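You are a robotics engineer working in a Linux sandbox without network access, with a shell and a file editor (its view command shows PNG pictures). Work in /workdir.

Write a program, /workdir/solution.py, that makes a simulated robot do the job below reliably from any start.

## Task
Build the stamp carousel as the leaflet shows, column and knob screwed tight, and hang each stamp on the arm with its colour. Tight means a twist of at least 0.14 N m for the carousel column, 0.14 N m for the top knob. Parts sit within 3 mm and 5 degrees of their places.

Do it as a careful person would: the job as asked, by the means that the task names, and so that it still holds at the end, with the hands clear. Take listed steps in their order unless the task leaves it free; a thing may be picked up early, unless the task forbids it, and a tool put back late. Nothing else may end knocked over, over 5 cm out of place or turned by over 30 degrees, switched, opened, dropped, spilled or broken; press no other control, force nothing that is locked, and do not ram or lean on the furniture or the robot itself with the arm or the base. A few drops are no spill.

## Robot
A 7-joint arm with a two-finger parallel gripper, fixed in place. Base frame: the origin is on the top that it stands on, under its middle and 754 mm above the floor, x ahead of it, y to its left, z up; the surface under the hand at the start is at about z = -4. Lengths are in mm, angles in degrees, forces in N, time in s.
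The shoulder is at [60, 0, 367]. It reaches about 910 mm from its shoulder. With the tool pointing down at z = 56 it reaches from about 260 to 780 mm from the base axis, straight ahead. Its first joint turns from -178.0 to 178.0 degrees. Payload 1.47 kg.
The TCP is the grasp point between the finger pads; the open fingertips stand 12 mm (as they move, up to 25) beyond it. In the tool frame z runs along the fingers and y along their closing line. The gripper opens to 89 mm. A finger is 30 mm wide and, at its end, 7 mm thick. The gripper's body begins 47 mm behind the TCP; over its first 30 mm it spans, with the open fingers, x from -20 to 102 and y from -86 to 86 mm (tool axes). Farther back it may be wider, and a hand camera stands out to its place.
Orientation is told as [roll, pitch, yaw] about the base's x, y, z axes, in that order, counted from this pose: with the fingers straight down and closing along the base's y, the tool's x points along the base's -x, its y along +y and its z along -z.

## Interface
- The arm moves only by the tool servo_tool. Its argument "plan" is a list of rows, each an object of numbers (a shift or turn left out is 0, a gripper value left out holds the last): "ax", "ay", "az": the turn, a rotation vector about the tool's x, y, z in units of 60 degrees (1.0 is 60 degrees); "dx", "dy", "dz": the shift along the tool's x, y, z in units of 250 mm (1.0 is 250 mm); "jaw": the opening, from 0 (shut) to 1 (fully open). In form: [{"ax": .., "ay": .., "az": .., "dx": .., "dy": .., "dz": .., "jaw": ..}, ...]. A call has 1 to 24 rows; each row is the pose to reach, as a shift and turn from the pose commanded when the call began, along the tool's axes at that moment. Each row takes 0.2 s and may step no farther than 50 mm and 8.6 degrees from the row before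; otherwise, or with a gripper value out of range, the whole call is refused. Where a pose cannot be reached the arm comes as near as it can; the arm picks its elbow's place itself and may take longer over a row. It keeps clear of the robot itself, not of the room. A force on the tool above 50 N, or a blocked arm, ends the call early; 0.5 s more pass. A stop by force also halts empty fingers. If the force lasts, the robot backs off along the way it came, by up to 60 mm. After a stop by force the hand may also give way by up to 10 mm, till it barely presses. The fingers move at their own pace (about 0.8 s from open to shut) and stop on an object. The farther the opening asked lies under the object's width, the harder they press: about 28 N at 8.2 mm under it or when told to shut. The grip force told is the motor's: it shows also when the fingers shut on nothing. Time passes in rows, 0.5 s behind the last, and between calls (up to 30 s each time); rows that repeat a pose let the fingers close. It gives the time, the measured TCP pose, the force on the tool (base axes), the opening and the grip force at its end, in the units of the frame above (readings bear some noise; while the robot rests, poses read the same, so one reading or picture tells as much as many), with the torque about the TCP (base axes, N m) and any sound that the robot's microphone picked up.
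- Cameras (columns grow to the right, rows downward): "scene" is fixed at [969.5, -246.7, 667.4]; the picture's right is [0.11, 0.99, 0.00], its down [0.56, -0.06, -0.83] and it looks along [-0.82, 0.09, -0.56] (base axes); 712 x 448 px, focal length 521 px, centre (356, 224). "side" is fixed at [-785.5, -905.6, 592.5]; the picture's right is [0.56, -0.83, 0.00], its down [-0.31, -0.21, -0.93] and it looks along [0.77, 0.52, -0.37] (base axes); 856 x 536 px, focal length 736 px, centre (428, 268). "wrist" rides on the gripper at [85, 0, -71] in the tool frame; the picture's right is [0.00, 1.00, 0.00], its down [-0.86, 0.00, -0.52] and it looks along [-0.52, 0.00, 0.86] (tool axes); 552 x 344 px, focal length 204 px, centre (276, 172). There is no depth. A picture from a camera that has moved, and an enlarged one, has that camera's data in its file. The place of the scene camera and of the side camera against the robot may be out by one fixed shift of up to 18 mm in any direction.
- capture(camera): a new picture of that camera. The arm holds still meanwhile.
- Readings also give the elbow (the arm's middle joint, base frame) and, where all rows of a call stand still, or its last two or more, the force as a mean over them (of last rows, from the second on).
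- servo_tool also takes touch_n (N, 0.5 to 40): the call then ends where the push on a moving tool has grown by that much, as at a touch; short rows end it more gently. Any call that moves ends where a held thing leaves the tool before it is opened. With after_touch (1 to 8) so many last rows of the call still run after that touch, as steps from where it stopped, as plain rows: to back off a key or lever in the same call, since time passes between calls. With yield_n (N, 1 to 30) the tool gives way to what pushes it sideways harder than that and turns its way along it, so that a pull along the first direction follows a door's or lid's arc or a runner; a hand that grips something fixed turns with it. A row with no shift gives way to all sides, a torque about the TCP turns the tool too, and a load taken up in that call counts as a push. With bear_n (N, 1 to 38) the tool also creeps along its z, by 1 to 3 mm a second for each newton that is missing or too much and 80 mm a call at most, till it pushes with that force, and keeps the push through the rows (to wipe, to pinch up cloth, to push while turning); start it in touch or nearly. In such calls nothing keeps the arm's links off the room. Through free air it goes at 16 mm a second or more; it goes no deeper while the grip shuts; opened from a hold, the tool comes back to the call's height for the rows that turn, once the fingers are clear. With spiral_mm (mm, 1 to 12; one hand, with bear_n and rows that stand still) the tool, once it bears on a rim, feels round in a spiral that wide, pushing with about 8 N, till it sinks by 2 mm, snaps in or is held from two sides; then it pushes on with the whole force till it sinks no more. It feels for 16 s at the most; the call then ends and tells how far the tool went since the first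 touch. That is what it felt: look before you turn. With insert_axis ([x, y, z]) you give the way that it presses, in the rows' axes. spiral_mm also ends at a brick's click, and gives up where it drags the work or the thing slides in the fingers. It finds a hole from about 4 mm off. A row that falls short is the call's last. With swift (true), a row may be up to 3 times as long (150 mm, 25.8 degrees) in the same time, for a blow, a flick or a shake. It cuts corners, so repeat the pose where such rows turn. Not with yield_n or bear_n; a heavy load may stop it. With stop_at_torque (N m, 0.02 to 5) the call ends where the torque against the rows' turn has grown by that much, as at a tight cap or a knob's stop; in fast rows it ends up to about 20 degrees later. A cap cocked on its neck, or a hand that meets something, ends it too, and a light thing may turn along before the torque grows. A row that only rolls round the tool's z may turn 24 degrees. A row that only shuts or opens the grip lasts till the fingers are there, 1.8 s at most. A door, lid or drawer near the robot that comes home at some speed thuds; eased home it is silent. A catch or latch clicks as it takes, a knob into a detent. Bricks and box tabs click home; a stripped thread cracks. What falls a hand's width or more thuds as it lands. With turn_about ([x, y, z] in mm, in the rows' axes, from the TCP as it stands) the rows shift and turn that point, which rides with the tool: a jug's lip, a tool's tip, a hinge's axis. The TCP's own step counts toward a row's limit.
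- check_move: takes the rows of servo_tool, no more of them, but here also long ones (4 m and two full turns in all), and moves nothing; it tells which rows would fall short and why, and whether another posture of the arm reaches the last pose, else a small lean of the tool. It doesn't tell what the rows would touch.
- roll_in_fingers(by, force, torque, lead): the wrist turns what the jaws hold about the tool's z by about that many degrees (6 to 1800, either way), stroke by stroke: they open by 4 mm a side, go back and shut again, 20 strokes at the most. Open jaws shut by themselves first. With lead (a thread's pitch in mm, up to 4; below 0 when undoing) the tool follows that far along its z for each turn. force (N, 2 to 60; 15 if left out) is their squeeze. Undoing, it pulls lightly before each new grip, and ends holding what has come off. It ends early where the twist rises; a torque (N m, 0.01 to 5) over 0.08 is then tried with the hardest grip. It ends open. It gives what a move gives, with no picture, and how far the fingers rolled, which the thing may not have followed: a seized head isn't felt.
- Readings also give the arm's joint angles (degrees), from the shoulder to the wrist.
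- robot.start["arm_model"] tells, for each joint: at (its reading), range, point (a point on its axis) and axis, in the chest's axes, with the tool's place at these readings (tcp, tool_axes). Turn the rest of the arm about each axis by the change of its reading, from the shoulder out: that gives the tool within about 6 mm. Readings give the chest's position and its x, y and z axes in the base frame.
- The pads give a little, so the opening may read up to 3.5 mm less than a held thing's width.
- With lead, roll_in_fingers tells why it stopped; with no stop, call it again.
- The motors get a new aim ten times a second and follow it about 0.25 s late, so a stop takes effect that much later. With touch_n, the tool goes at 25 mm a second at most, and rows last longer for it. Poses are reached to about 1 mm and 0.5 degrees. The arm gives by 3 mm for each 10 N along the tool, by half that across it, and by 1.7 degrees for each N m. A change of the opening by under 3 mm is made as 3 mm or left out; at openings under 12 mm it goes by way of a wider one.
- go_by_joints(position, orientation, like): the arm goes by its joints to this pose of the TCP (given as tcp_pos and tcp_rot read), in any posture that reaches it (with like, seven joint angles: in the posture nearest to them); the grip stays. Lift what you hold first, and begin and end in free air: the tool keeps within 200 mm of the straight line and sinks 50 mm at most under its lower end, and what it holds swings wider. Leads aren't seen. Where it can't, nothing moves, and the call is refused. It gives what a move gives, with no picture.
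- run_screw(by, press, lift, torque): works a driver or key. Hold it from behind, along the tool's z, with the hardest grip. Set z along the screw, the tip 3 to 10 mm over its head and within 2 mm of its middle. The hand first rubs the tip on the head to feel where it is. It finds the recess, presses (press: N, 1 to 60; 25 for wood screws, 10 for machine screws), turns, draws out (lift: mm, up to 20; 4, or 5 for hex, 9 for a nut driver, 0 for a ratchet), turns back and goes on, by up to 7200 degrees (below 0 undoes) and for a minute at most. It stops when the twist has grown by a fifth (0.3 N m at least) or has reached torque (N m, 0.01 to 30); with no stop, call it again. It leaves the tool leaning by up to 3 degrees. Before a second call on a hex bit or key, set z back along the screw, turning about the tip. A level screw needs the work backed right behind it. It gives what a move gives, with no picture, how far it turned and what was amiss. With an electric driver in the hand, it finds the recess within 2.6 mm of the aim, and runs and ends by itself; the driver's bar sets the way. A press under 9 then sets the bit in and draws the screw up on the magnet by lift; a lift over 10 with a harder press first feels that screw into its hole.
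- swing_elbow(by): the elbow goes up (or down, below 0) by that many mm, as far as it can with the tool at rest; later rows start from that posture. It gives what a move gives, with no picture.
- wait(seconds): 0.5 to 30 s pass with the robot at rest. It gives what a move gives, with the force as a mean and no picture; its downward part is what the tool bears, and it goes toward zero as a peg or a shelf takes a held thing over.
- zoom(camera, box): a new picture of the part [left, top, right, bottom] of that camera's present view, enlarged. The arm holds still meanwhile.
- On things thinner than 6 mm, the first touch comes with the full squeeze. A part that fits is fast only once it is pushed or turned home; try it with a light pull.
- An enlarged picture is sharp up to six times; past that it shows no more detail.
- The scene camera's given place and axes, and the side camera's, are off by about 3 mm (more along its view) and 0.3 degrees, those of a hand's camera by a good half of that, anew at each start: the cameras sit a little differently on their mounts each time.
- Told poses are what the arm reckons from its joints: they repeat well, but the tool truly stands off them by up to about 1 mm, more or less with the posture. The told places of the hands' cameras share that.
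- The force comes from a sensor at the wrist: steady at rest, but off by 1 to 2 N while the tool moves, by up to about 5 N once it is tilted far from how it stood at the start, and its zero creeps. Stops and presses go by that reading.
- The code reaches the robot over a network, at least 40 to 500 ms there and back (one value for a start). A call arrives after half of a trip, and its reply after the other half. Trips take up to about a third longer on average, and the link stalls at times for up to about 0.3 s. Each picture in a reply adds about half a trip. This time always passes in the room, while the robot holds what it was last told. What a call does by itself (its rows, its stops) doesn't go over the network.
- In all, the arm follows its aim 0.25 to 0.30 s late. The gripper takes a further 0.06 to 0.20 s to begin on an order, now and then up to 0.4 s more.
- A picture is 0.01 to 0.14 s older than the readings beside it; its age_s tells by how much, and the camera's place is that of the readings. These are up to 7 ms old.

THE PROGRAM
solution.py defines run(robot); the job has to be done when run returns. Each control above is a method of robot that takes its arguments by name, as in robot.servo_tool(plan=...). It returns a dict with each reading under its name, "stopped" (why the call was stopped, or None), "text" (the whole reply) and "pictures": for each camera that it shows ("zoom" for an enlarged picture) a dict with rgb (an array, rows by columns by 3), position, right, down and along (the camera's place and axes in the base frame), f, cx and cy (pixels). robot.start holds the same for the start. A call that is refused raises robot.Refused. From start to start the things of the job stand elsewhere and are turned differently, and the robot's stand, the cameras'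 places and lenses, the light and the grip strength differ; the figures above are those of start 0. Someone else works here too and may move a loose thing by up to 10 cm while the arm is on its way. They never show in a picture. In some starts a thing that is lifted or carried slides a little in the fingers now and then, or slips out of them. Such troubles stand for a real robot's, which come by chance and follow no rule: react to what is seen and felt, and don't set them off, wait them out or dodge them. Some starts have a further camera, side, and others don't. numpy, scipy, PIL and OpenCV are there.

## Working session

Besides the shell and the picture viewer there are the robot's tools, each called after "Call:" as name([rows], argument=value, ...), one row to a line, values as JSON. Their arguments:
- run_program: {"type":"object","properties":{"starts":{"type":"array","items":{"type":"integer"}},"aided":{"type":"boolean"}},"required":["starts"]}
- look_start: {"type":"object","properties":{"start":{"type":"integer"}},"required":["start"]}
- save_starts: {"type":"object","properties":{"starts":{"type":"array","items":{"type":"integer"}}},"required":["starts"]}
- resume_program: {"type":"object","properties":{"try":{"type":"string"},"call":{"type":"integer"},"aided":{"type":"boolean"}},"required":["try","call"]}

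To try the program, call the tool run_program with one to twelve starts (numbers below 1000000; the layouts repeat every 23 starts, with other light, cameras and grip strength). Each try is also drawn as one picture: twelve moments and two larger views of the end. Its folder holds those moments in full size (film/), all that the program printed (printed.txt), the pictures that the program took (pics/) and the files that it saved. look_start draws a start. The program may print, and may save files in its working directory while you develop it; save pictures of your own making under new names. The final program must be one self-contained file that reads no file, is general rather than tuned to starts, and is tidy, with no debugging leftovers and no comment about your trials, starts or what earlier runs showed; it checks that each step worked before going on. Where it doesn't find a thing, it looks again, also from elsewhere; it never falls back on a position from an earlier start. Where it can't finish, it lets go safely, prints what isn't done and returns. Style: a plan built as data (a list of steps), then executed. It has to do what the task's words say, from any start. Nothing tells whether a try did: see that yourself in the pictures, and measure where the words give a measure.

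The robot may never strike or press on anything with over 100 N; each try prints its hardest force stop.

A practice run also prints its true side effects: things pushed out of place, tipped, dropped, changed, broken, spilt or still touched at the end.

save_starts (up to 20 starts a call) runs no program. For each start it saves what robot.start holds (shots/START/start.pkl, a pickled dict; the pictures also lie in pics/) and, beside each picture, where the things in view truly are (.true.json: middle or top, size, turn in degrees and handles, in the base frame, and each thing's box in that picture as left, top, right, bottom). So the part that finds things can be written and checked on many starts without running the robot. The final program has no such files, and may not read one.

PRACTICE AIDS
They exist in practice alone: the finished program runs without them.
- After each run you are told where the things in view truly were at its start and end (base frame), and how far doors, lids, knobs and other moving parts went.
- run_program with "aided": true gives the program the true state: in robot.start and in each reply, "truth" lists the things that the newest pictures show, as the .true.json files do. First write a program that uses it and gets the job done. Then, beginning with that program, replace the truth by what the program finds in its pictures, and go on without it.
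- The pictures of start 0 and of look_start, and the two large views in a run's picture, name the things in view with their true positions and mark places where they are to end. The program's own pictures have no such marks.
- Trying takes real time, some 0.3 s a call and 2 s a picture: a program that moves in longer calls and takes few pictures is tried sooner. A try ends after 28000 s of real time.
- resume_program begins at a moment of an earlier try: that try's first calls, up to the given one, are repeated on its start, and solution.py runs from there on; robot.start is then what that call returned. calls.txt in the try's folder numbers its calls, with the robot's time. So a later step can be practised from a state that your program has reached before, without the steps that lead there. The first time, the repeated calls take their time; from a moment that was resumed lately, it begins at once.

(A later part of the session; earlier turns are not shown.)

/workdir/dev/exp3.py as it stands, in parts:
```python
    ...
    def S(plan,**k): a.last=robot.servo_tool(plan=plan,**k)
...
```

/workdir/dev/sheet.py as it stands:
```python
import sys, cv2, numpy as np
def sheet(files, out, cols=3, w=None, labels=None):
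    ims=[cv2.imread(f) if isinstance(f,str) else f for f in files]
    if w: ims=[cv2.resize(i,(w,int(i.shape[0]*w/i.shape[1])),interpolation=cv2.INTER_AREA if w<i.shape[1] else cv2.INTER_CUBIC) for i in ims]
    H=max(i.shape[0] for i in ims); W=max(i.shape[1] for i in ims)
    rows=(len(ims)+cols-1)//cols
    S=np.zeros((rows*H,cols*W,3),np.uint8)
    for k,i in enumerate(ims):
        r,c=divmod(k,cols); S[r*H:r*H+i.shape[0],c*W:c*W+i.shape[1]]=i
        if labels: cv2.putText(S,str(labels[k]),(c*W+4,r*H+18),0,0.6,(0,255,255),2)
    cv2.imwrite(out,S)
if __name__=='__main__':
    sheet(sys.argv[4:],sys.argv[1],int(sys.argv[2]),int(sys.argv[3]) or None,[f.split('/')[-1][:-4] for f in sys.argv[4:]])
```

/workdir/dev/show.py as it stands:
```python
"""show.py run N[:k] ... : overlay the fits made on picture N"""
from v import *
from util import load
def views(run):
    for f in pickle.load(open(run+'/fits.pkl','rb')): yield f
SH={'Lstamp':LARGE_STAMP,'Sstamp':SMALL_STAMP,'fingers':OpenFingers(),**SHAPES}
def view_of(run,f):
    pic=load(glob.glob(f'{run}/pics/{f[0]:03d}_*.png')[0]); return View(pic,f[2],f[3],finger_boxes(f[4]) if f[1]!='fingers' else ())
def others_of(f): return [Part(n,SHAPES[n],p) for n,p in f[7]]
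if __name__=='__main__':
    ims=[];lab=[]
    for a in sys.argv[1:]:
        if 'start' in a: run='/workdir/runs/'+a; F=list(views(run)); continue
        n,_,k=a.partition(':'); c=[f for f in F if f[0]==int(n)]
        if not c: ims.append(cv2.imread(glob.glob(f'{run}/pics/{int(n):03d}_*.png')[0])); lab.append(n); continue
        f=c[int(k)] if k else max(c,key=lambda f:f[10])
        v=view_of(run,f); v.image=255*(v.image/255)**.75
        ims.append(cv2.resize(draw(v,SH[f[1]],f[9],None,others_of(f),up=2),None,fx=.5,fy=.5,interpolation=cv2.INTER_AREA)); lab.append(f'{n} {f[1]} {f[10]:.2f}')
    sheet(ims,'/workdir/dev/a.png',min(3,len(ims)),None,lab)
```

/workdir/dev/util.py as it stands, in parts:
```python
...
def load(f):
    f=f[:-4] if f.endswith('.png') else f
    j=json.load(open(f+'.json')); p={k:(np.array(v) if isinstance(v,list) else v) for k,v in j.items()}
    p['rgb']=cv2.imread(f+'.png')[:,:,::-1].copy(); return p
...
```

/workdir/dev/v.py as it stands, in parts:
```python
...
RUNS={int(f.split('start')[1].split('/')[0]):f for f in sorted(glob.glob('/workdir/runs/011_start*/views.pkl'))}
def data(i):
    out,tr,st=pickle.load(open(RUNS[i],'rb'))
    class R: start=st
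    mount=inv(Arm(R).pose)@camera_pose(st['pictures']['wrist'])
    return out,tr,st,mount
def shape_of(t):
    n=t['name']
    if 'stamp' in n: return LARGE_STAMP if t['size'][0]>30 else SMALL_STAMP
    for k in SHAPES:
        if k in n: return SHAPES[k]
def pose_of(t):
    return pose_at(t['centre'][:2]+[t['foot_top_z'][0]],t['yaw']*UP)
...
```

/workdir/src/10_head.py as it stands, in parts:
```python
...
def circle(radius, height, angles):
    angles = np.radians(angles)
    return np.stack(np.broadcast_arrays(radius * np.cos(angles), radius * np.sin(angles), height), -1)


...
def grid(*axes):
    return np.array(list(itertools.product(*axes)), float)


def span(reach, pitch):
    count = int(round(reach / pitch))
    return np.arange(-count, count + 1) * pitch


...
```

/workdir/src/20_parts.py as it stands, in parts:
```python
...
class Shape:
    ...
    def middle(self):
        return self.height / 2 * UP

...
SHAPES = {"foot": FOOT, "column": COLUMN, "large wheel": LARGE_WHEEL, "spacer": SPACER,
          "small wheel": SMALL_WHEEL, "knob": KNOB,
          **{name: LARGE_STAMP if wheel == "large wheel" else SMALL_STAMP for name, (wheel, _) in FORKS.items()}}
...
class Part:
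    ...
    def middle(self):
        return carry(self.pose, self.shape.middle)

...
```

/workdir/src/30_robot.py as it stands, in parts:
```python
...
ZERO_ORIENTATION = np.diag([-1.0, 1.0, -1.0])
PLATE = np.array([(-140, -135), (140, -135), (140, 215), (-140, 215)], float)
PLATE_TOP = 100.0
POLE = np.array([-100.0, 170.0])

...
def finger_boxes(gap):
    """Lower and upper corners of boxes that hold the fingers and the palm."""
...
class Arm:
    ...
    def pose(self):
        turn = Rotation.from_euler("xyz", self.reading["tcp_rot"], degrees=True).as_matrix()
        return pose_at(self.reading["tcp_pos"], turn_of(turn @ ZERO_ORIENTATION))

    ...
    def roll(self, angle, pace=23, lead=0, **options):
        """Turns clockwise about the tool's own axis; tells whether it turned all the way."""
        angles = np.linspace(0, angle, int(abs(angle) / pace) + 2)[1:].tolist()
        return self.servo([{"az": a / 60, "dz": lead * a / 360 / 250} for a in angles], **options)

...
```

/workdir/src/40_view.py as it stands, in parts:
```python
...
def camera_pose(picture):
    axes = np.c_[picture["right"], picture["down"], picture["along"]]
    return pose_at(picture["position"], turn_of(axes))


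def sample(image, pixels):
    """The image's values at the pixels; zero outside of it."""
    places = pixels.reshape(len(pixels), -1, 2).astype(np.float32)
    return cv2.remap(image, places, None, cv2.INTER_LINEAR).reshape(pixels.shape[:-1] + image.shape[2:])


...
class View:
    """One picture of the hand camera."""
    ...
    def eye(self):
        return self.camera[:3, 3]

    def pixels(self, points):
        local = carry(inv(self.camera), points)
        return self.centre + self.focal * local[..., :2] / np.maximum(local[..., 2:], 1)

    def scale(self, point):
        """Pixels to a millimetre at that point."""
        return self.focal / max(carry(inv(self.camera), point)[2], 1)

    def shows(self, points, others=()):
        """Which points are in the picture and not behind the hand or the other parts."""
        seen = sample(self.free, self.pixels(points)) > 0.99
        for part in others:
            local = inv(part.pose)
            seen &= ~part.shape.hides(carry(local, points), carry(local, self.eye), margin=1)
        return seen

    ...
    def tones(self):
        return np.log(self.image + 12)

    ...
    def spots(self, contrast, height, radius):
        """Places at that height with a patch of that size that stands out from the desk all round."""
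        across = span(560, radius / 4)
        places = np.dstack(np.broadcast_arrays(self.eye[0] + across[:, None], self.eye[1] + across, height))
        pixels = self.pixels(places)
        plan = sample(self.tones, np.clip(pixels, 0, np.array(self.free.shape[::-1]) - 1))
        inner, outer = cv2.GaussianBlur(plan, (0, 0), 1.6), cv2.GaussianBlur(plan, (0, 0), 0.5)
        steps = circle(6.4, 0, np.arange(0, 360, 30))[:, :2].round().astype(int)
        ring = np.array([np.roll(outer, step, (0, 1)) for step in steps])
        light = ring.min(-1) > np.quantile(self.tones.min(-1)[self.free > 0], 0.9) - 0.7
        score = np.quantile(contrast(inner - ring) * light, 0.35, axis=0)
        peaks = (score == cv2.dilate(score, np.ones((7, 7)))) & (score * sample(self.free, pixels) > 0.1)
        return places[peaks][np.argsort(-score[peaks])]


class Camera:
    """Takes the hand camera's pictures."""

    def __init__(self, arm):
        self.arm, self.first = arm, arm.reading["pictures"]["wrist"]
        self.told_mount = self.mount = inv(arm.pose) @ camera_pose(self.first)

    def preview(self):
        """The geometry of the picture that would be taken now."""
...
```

View /workdir/dev/a.png

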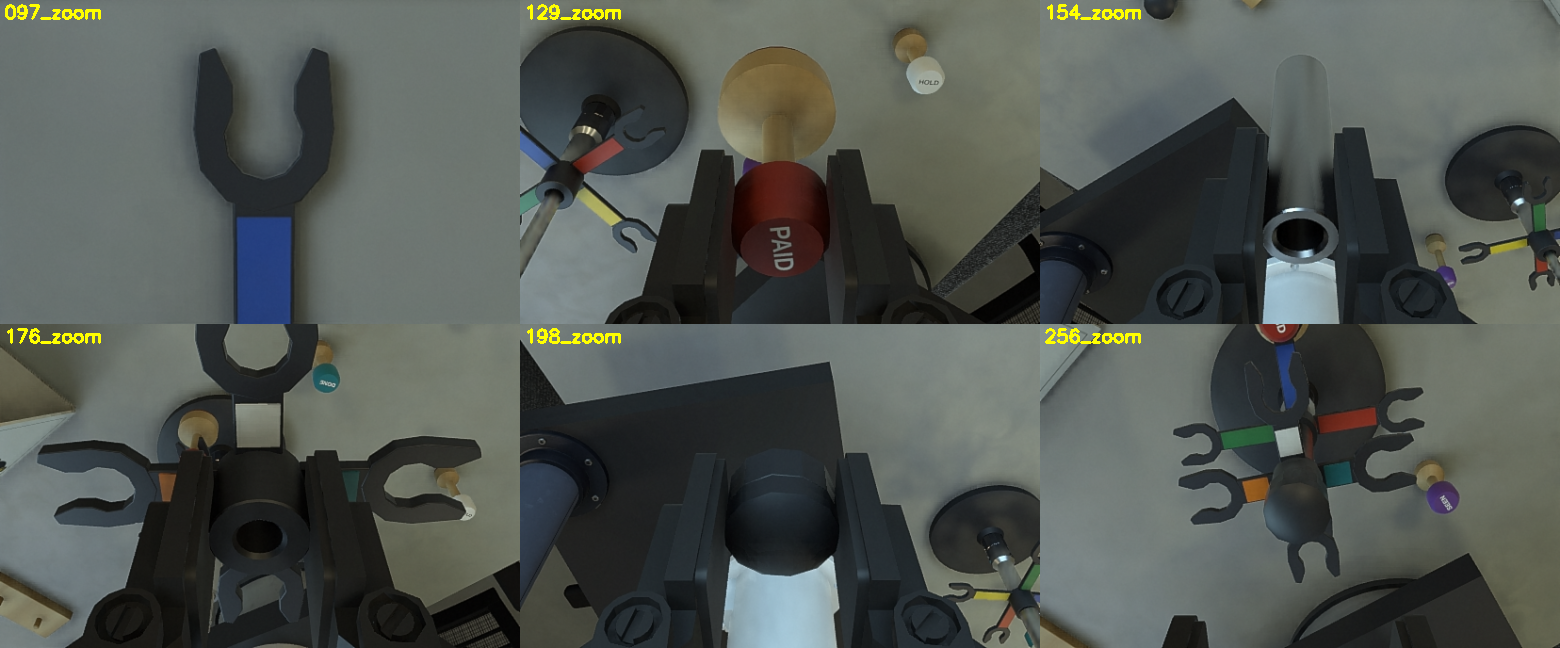

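```bash
cd /workdir && ls runs/013_start11/pics | grep png | tr '\n' ' '; head -5 runs/013_start11/calls.txt; tail -3 runs/013_start11/calls.txt; du -sh runs/013_start11; df -h /workdir | tail -1
```

```text
000_scene.png 000_side.png 000_wrist.png 001_zoom.png 005_wrist.png 006_zoom.png 007_zoom.png 008_zoom.png 009_zoom.png 010_zoom.png 011_zoom.png 013_zoom.png 014_zoom.png 015_zoom.png 016_zoom.png 017_zoom.png 018_zoom.png 019_zoom.png 021_zoom.png 022_zoom.png 023_zoom.png 024_zoom.png 027_wrist.png 028_zoom.png 029_zoom.png 031_zoom.png 032_zoom.png 033_zoom.png 034_zoom.png 035_zoom.png 036_zoom.png 038_zoom.png 039_zoom.png 041_zoom.png 042_zoom.png 045_wrist.png 047_zoom.png 048_zoom.png 049_zoom.png 050_zoom.png 052_zoom.png 055_wrist.png 056_zoom.png 057_zoom.png 058_zoom.png 059_zoom.png 061_zoom.png 064_wrist.png 065_zoom.png 066_zoom.png 067_zoom.png 070_wrist.png 071_zoom.png 073_zoom.png 074_zoom.png 077_wrist.png 078_zoom.png 079_zoom.png 081_zoom.png 082_zoom.png 084_zoom.png 085_zoom.png 087_zoom.png 090_wrist.png 091_zoom.png 092_zoom.png 093_zoom.png 095_zoom.png 096_zoom.png 097_zoom.png 099_zoom.png 102_wrist.png 103_zoom.png 104_zoom.png 105_zoom.png 1 0.2 s zoom
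2 2.3 s servo_tool
3 6.5 s go_by_joints
4 6.9 s capture
5 7.6 s zoom
80 142.2 s zoom
81 144.8 s zoom
82 147.5 s zoom
28M	runs/013_start11
/dev/vda        252G  2.6G   79G   4% /
```

```bash
cd /workdir && cat runs/013_start11/pics/105_zoom.json; ls runs/013_start11/pics | grep -c png; grep -cE "zoom|capture" runs/013_start11/calls.txt; cd dev; python - <<'E'
s=open('show.py').read()
s=s.replace("def view_of(run,f):","""def pic_of(run,n):
    calls=[int(l.split()[0]) for l in open(run+'/calls.txt') if 'zoom' in l or 'capture' in l]
    files=sorted((f for f in glob.glob(run+'/pics/*.png') if '/000_' not in f),key=lambda f:int(f.split('/')[-1].split('_')[0]))
    return files[calls.index(n)]
def view_of(run,f):""").replace("glob.glob(f'{run}/pics/{f[0]:03d}_*.png')[0]","pic_of(run,f[0])").replace("glob.glob(f'{run}/pics/{int(n):03d}_*.png')[0]","pic_of(run,int(n))")
open('show.py','w').write(s)
E
python show.py 013_start11 68 82 70
```

```text
{"position": [514.5, 141.6, 535.5], "right": [0.2969, -0.9549, 0.0005], "down": [-0.9368, -0.2911, 0.1941], "along": [-0.1852, -0.0581, -0.981], "f": 621.9, "cx": 491.0, "cy": -111.6, "age_s": 0.041}75
72
```

View /workdir/dev/a.png

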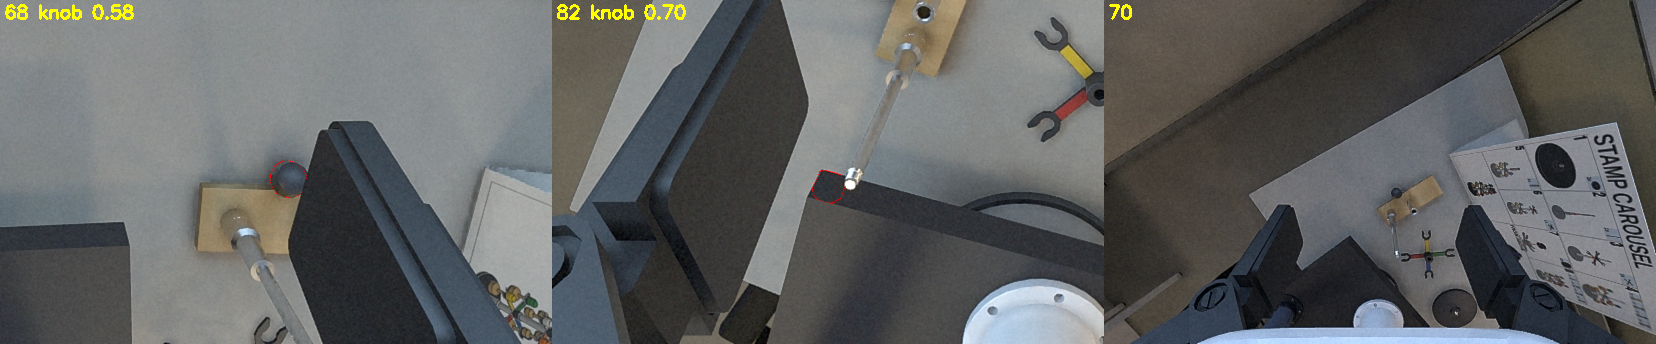

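```bash
cd /workdir && python - <<'E'
p='src/40_view.py'; s=open(p).read()
s=s.replace('''        """Which points are in the picture and not behind the hand or the other parts."""
        seen = sample(self.free, self.pixels(points)) > 0.99
''','''        """Which points are in the picture and not behind the hand, the robot's plate or the other parts."""
        seen = sample(self.free, self.pixels(points)) > 0.99
        walls = np.sort((PLATE[:, None] - points) / (self.eye - points + 1e-9), axis=0)
        seen &= np.maximum(walls[0].max(1), 0) > walls[1].min(1)
''')
s=s.replace('''        light = ring.min(-1) > np.quantile(self.tones.min(-1)[self.free > 0], 0.9) - 0.7
''','''        light = ring.mean(-1) > np.quantile(self.tones.mean(-1)[self.free > 0], 0.9) - 0.7
''')
s=s.replace('''        peaks = (score == cv2.dilate(score, np.ones((7, 7)))) & (score * sample(self.free, pixels) > 0.1)
        return places[peaks][np.argsort(-score[peaks])]
''','''        peaks = (score == cv2.dilate(score, np.ones((7, 7)))) & (score > 0.1)
        peaks &= self.shows(places.reshape(-1, 3)).reshape(peaks.shape)
        self.scores = -np.sort(-score[peaks])  #DEV
        return places[peaks][np.argsort(-score[peaks])]
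''')
open(p,'w').write(s)
p='src/30_robot.py'; s=open(p).read()
s=s.replace('''PLATE = np.array([(-140, -135), (140, -135), (140, 215), (-140, 215)], float)
PLATE_TOP = 100.0
''','''PLATE = np.array([(-140, -135, 50), (140, 215, 100)], float)  # lower and upper corner of the arm's base plate
''')
open(p,'w').write(s)
E
cd dev; cat > t12.py <<'E'
from show import *
ims=[]
for run,K in (('013_start11',(288,214)),('013_start0',(304,281))):
    run='/workdir/runs/'+run; F=list(views(run)); mount=F[1][3]; told=F[0][3]
    for n in [int(l.split()[0]) for l in open(run+'/calls.txt') if 'capture' in l]:
        pic=load(pic_of(run,n)); v=View(pic,camera_pose(pic)@inv(told),mount,finger_boxes(88.8))
        s=v.spots(darker,8,18); d=norm(s[:,:2]-K,axis=1)
        if v.shows(np.array([[*K,8.]]))[0] and norm(v.eye[:2]-K)<500: print(n,len(s),d.argmin(),d.min().round(),v.scores[d.argmin()].round(2),v.scores[:8])
        if n in(70,79,62,63) or len(ims)<3 and n>50:
            im=v.image.astype(np.uint8)[:,:,::-1].copy()
            for p in v.pixels(grid(*PLATE.T)): cv2.circle(im,tuple(p.astype(int).tolist()),2,(0,255,0),-1)
            for k,p in enumerate(v.pixels(s)): cv2.putText(im,str(k),tuple(p.astype(int).tolist()),0,.35,(0,0,255))
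            ims.append(im)
sheet(ims[-3:],'a.png',3)
E
python t12.py
```

```text
Traceback (most recent call last):
  File "/workdir/dev/t12.py", line 7, in <module>
    s=v.spots(darker,8,18); d=norm(s[:,:2]-K,axis=1)
  File "sol", line 669, in spots
  File "sol", line 569, in shows
  File "sol", line 518, in sample
cv2.error: OpenCV(4.12.0) /io/opencv/modules/imgproc/src/imgwarp.cpp:1713: error: (-215:Assertion failed) dst.cols < SHRT_MAX && dst.rows < SHRT_MAX && src.cols < SHRT_MAX && src.rows < SHRT_MAX in function 'remap'
```

View /workdir/dev/a.png

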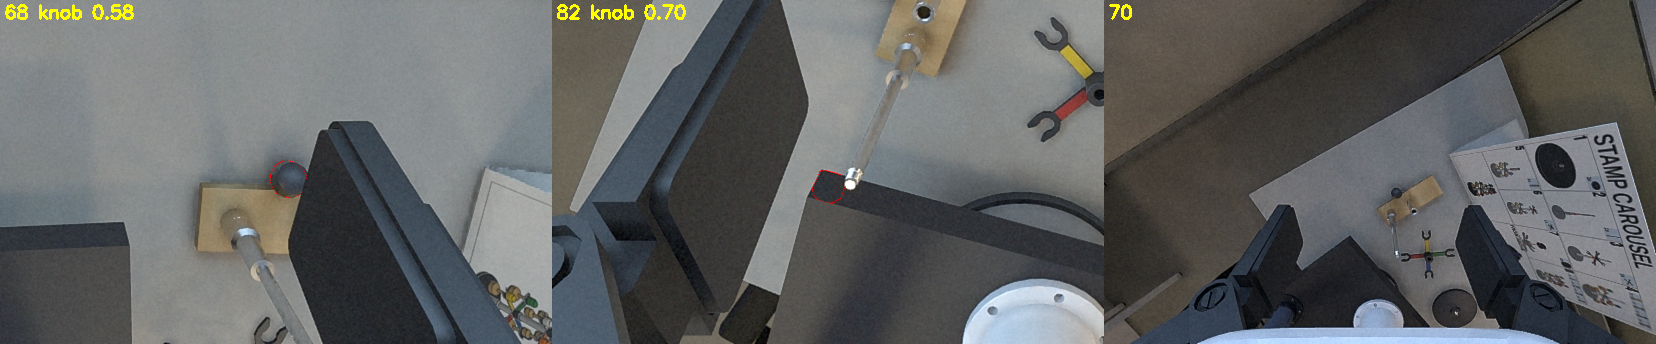

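```bash
cd /workdir && python - <<'E'
p='src/40_view.py'; s=open(p).read()
a=s.index("        peaks &= self.shows"); b=s.index("class Camera")
s=s[:a]+'''        spots = places[peaks][np.argsort(-score[peaks])]
        self.scores = -np.sort(-score[peaks])[self.shows(spots)]  #DEV
        return spots[self.shows(spots)]


'''+s[b:]
s=s.replace('''    places = pixels.reshape(len(pixels), -1, 2).astype(np.float32)
    return cv2.remap(image, places, None, cv2.INTER_LINEAR).reshape(pixels.shape[:-1] + image.shape[2:])
''','''    form = pixels.shape[:-1] + image.shape[2:]
    if not pixels.size:
        return np.zeros(form)
    return cv2.remap(image, pixels.reshape(len(pixels), -1, 2).astype(np.float32), None, cv2.INTER_LINEAR).reshape(form)
''')
open(p,'w').write(s)
E
cd dev; python t12.py
```

```text
44 36 9 9.0 0.17 [0.37 0.36 0.29 0.24 0.23 0.22 0.2  0.19]
51 32 16 7.0 0.16 [0.33 0.33 0.26 0.19 0.19 0.18 0.18 0.17]
56 23 16 7.0 0.12 [0.4  0.35 0.28 0.23 0.22 0.19 0.17 0.16]
61 19 11 15.0 0.13 [0.42 0.42 0.28 0.26 0.26 0.26 0.22 0.2 ]
70 29 24 2.0 0.11 [0.26 0.25 0.24 0.22 0.21 0.21 0.2  0.19]
79 40 6 8.0 0.2 [0.39 0.39 0.27 0.23 0.21 0.2  0.2  0.18]
56 29 2 1.0 0.25 [0.34 0.34 0.25 0.25 0.24 0.2  0.16 0.15]
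63 13 0 5.0 0.25 [0.25 0.24 0.23 0.19 0.18 0.16 0.15 0.15]
```

```bash
cd /workdir/dev; cat > t12.py <<'E'
from v import *
def spots(self, contrast, height, radius,Q,B,inn,f):
    across = span(560, radius / 4)
    places = np.dstack(np.broadcast_arrays(self.eye[0] + across[:, None], self.eye[1] + across, height))
    pixels = self.pixels(places)
    plan = sample(self.tones, np.clip(pixels, 0, np.array(self.free.shape[::-1]) - 1))
    inner, outer = cv2.GaussianBlur(plan, (0, 0), inn), cv2.GaussianBlur(plan, (0, 0), 0.5)
    steps = circle(6.4, 0, np.arange(0, 360, 30))[:, :2].round().astype(int)
    ring = np.array([np.roll(outer, step, (0, 1)) for step in steps])
    light = ring.mean(-1) > np.quantile(self.tones.mean(-1)[self.free > 0], 0.9) - B
    if f: 
        inner=np.array([np.roll(outer, step, (0, 1)) for step in circle(f, 0, np.arange(0, 360, 30))[:, :2].round().astype(int)])
    score = np.quantile(contrast(inner - ring) * light, Q, axis=0)
    peaks = (score == cv2.dilate(score, np.ones((7, 7)))) & (score > 0.04)
    s= places[peaks][np.argsort(-score[peaks])]; ok=self.shows(s)&(norm((s-self.eye)[:,:2],axis=1)<450)
    return s[ok],-np.sort(-score[peaks])[ok]
V=[]
for i in sorted(RUNS):
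    out,tr,st,mount=data(i); K=[t for t in tr if 'knob' in t['name']][0]
    known=[Part('',shape_of(t),pose_of(t)) for t in tr if 'size' in t and shape_of(t) and 'knob' not in t['name']]
    for o in out:
        if o[0]=='wide': V.append((View(o[2],o[1],mount,finger_boxes(88.8)),np.array(K['centre']),known))
from show import *
run='/workdir/runs/013_start11'; F=list(views(run)); mount=F[1][3]; told=F[0][3]
known=[Part(n,SHAPES[n],p) for n,(p,q) in pickle.load(open(run+'/found.pkl','rb')).items() if n!='knob']
for n in (44,51,56,61,70,79):
    pic=load(pic_of(run,n)); V.append((View(pic,camera_pose(pic)@inv(told),mount,finger_boxes(88.8)),np.array([288,214,7.]),known))
for par in ((18,.35,.7,1.6,0),(14,.1,1,2,0),(14,.1,1,2,2.6),(14,.2,1,2,2.6),(13,.1,1.2,2,3),(14,0,1.2,2,2.6),(16,.1,1,2,2.3)):
    R=[];S=[];Fs=[]
    for v,K,known in V:
        s,sc=spots(v,darker,K[2]+2,*par)
        ok=[not any(norm(v.pixels(p.cloud)-v.pixels(x),axis=1).min()<9*v.scale(x) for p in known) for x in s]; s,sc=s[ok],sc[ok]
        d=norm(s[:,:2]-K[:2],axis=1); Fs.append(np.sum(sc[d>20]>.1))
        if v.shows(K+circle(20,0,np.arange(0,360,60))).all() and norm(v.eye[:2]-K[:2])<430:
            R.append(d.argmin() if len(d) and d.min()<15 else 99); S.append(sc[d.argmin()] if R[-1]<99 else 0)
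    print(par,np.bincount(np.minimum(R,6)),R[-5:],np.array(S[-5:]),np.percentile(S,[10,50]),np.mean(Fs))
E
python t12.py
```

```text
(18, 0.35, 0.7, 1.6, 0) [2 6 7 5 4 1 2] [np.int64(5), np.int64(10), np.int64(3), np.int64(8), np.int64(4)] [0.19 0.16 0.12 0.11 0.2 ] [0.17 0.22] 10.73076923076923
(14, 0.1, 1, 2, 0) [16  5  0  4  1  0  1] [np.int64(0), np.int64(3), np.int64(1), np.int64(3), np.int64(0)] [0.11 0.13 0.09 0.08 0.17] [0.09 0.16] 3.1923076923076925
(14, 0.1, 1, 2, 2.6) [26  1] [np.int64(0), np.int64(1), np.int64(0), np.int64(0), np.int64(0)] [0.18 0.1  0.08 0.1  0.15] [0.1  0.17] 0.3076923076923077
(14, 0.2, 1, 2, 2.6) [21  5  0  0  1] [np.int64(0), np.int64(4), np.int64(1), np.int64(0), np.int64(0)] [0.18 0.12 0.1  0.1  0.17] [0.13 0.19] 2.4871794871794872
(13, 0.1, 1.2, 2, 3) [27] [np.int64(0), np.int64(0), np.int64(0), np.int64(0), np.int64(0)] [0.18 0.13 0.12 0.1  0.16] [0.1  0.16] 0.44871794871794873
(14, 0, 1.2, 2, 2.6) [26  1] [np.int64(0), np.int64(0), np.int64(0), np.int64(0), np.int64(0)] [0.15 0.08 0.08 0.09 0.13] [0.08 0.14] 0.0
(16, 0.1, 1, 2, 2.3) [25  0  2] [np.int64(0), np.int64(2), np.int64(0), np.int64(0), np.int64(0)] [0.19 0.12 0.11 0.12 0.16] [0.12 0.19] 0.8333333333333334
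```

```bash
cd /workdir/dev; cat > t12.py <<'E'
from v import *
def spots(self, contrast, height, radius,Q,f,B=1.2):
    across = span(560, radius / 4)
    places = np.dstack(np.broadcast_arrays(self.eye[0] + across[:, None], self.eye[1] + across, height))
    pixels = self.pixels(places)
    plan = sample(self.tones, np.clip(pixels, 0, np.array(self.free.shape[::-1]) - 1))
    outer =cv2.GaussianBlur(plan, (0, 0), 0.5)
    inner,ring=(np.array([np.roll(outer, step, (0, 1)) for step in circle(r, 0, np.arange(0, 360, 30))[:, :2].round().astype(int)]) for r in (f,6.4))
    light = ring.mean(-1) > np.quantile(self.tones.mean(-1)[self.free > 0], 0.9) - B
    score = np.quantile(contrast(inner - ring) * light, Q, axis=0)
    peaks = (score == cv2.dilate(score, np.ones((7, 7)))) & (score > 0.04)
    s= places[peaks][np.argsort(-score[peaks])]; ok=self.shows(s)&(norm((s-self.eye)[:,:2],axis=1)<450)
    return s[ok],-np.sort(-score[peaks])[ok]
V=[]
for i in sorted(RUNS):
    out,tr,st,mount=data(i)
    known=[Part(t['name'],shape_of(t),pose_of(t)) for t in tr if 'size' in t and shape_of(t)]
    for o in out:
        if o[0]=='wide': V.append((View(o[2],o[1],mount,finger_boxes(88.8)),known))
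T={'foot':(darker,50,(),[(10,60,.35,3),(10,60,.2,3),(10,55,.2,3),(10,55,.3,3)]),
 'stamp':(more_vivid,36,('foot',),[(35,18,.35,1.6),(35,18,.35,3),(35,14,.35,3),(35,14,.2,3),(35,12,.3,3),(35,16,.2,2),(35,14,.2,2),(35,14,.3,2)]),
 'wheel':(darker,18,('foot','stamp'),[(14,13,.4,3),(14,13,.3,3),(14,16,.3,2),(14,16,.35,3),(14,14,.35,2)]),
 'spacer':(warmer,100,('foot','stamp','wheel'),[(12,45,.35,1.6),(12,35,.35,3),(12,28,.35,3),(12,35,.35,2),(12,45,.3,2),(12,35,.5,3)])}
for kind in sys.argv[1:]:
  con,reach,before,pars=T[kind]
  for par in pars:
    R=[];S=[];Fs=[];E=[]
    for v,known in V:
        z=min(p.pose[2,3] for p in known)
        s,sc=spots(v,con,z+par[0],*par[1:])
        ok=np.array([not any(norm(v.pixels(p.cloud)-v.pixels(x),axis=1).min()<9*v.scale(x) for p in known if any(b in p.name for b in before)) for x in s],bool); s,sc=s[ok],sc[ok]
        mine=[p for p in known if kind in p.name]; D=np.array([norm(s[:,:2]-p.middle[:2],axis=1) for p in mine]); false=D.min(0)>reach; Fs.append(np.sum(sc[false]>.07))
        for p,d in zip(mine,D):
            if v.shows(p.middle+circle(p.shape.radius+6,0,np.arange(0,360,60))).all() and norm(v.eye[:2]-p.middle[:2])<420:
                k=np.nonzero(d<reach)[0]
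                R.append(false[:k[0]].sum() if len(k) else 99); S.append(sc[k[0]] if len(k) else 0); E+=list(d[k[:1]])
    print(kind,par,np.bincount(np.minimum(R,6)),np.percentile(S,[0,5,50]),round(np.mean(Fs),1),np.percentile(E,[90,100]).round())
E
python t12.py foot stamp & python t12.py wheel spacer > /tmp/o; wait; cat /tmp/o
```

```text
foot (10, 60, 0.35, 3) [24] [0.2  0.22 0.26] 2.0 [16. 18.]
foot (10, 60, 0.2, 3) [24] [0.18 0.2  0.25] 0.8 [14. 16.]
foot (10, 55, 0.2, 3) [24] [0.18 0.19 0.24] 0.8 [15. 18.]
foot (10, 55, 0.3, 3) [24] [0.18 0.21 0.25] 1.1 [16. 18.]
stamp (35, 18, 0.35, 1.6) [190  20   4   4   2   1   6] [0.   0.15 0.3 ] 7.5 [16. 23.]
stamp (35, 18, 0.35, 3) [165  20  14   2   1   1  24] [0.   0.   0.14] 2.8 [18. 33.]
stamp (35, 14, 0.35, 3) [209   7   1   1   1   1   7] [0.   0.08 0.19] 3.7 [18. 24.]
stamp (35, 14, 0.2, 3) [215   1   0   2   0   0   9] [0.   0.05 0.16] 0.5 [18. 25.]
stamp (35, 12, 0.3, 3) [218   1   1   1   0   0   6] [0.   0.11 0.23] 3.2 [18. 25.]
stamp (35, 16, 0.2, 2) [217   3   1   0   0   1   5] [0.   0.11 0.24] 2.8 [17. 22.]
stamp (35, 14, 0.2, 2) [216   4   0   1   0   0   6] [0.   0.13 0.27] 4.2 [16. 23.]
stamp (35, 14, 0.3, 2) [210  10   0   1   0   0   6] [0.   0.15 0.29] 6.4 [16. 23.]
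wheel (14, 13, 0.4, 3) [ 3  7  4  6  6  8 19] [0.14 0.15 0.19] 18.0 [ 7. 10.]
wheel (14, 13, 0.3, 3) [ 6 11  6  9  4  5 12] [0.11 0.13 0.16] 11.2 [ 7. 10.]
wheel (14, 16, 0.3, 2) [19 10  9  7  5  1  2] [0.13 0.16 0.23] 15.6 [7. 9.]
wheel (14, 16, 0.35, 3) [ 4  7  3 10  4  6 19] [0.06 0.07 0.12] 14.6 [ 8. 12.]
wheel (14, 14, 0.35, 2) [16 12  8  4  7  1  5] [0.18 0.19 0.24] 22.5 [ 8. 10.]
spacer (12, 45, 0.35, 1.6) [24] [0.16 0.17 0.2 ] 0.1 [66. 69.]
spacer (12, 35, 0.35, 3) [24] [0.12 0.12 0.16] 0.0 [59. 61.]
spacer (12, 28, 0.35, 3) [24] [0.15 0.15 0.19] 0.0 [63. 64.]
spacer (12, 35, 0.35, 2) [24] [0.17 0.18 0.21] 0.0 [64. 69.]
spacer (12, 45, 0.3, 2) [24] [0.13 0.15 0.18] 0.0 [58. 61.]
spacer (12, 35, 0.5, 3) [24] [0.15 0.15 0.18] 0.6 [60. 61.]
```

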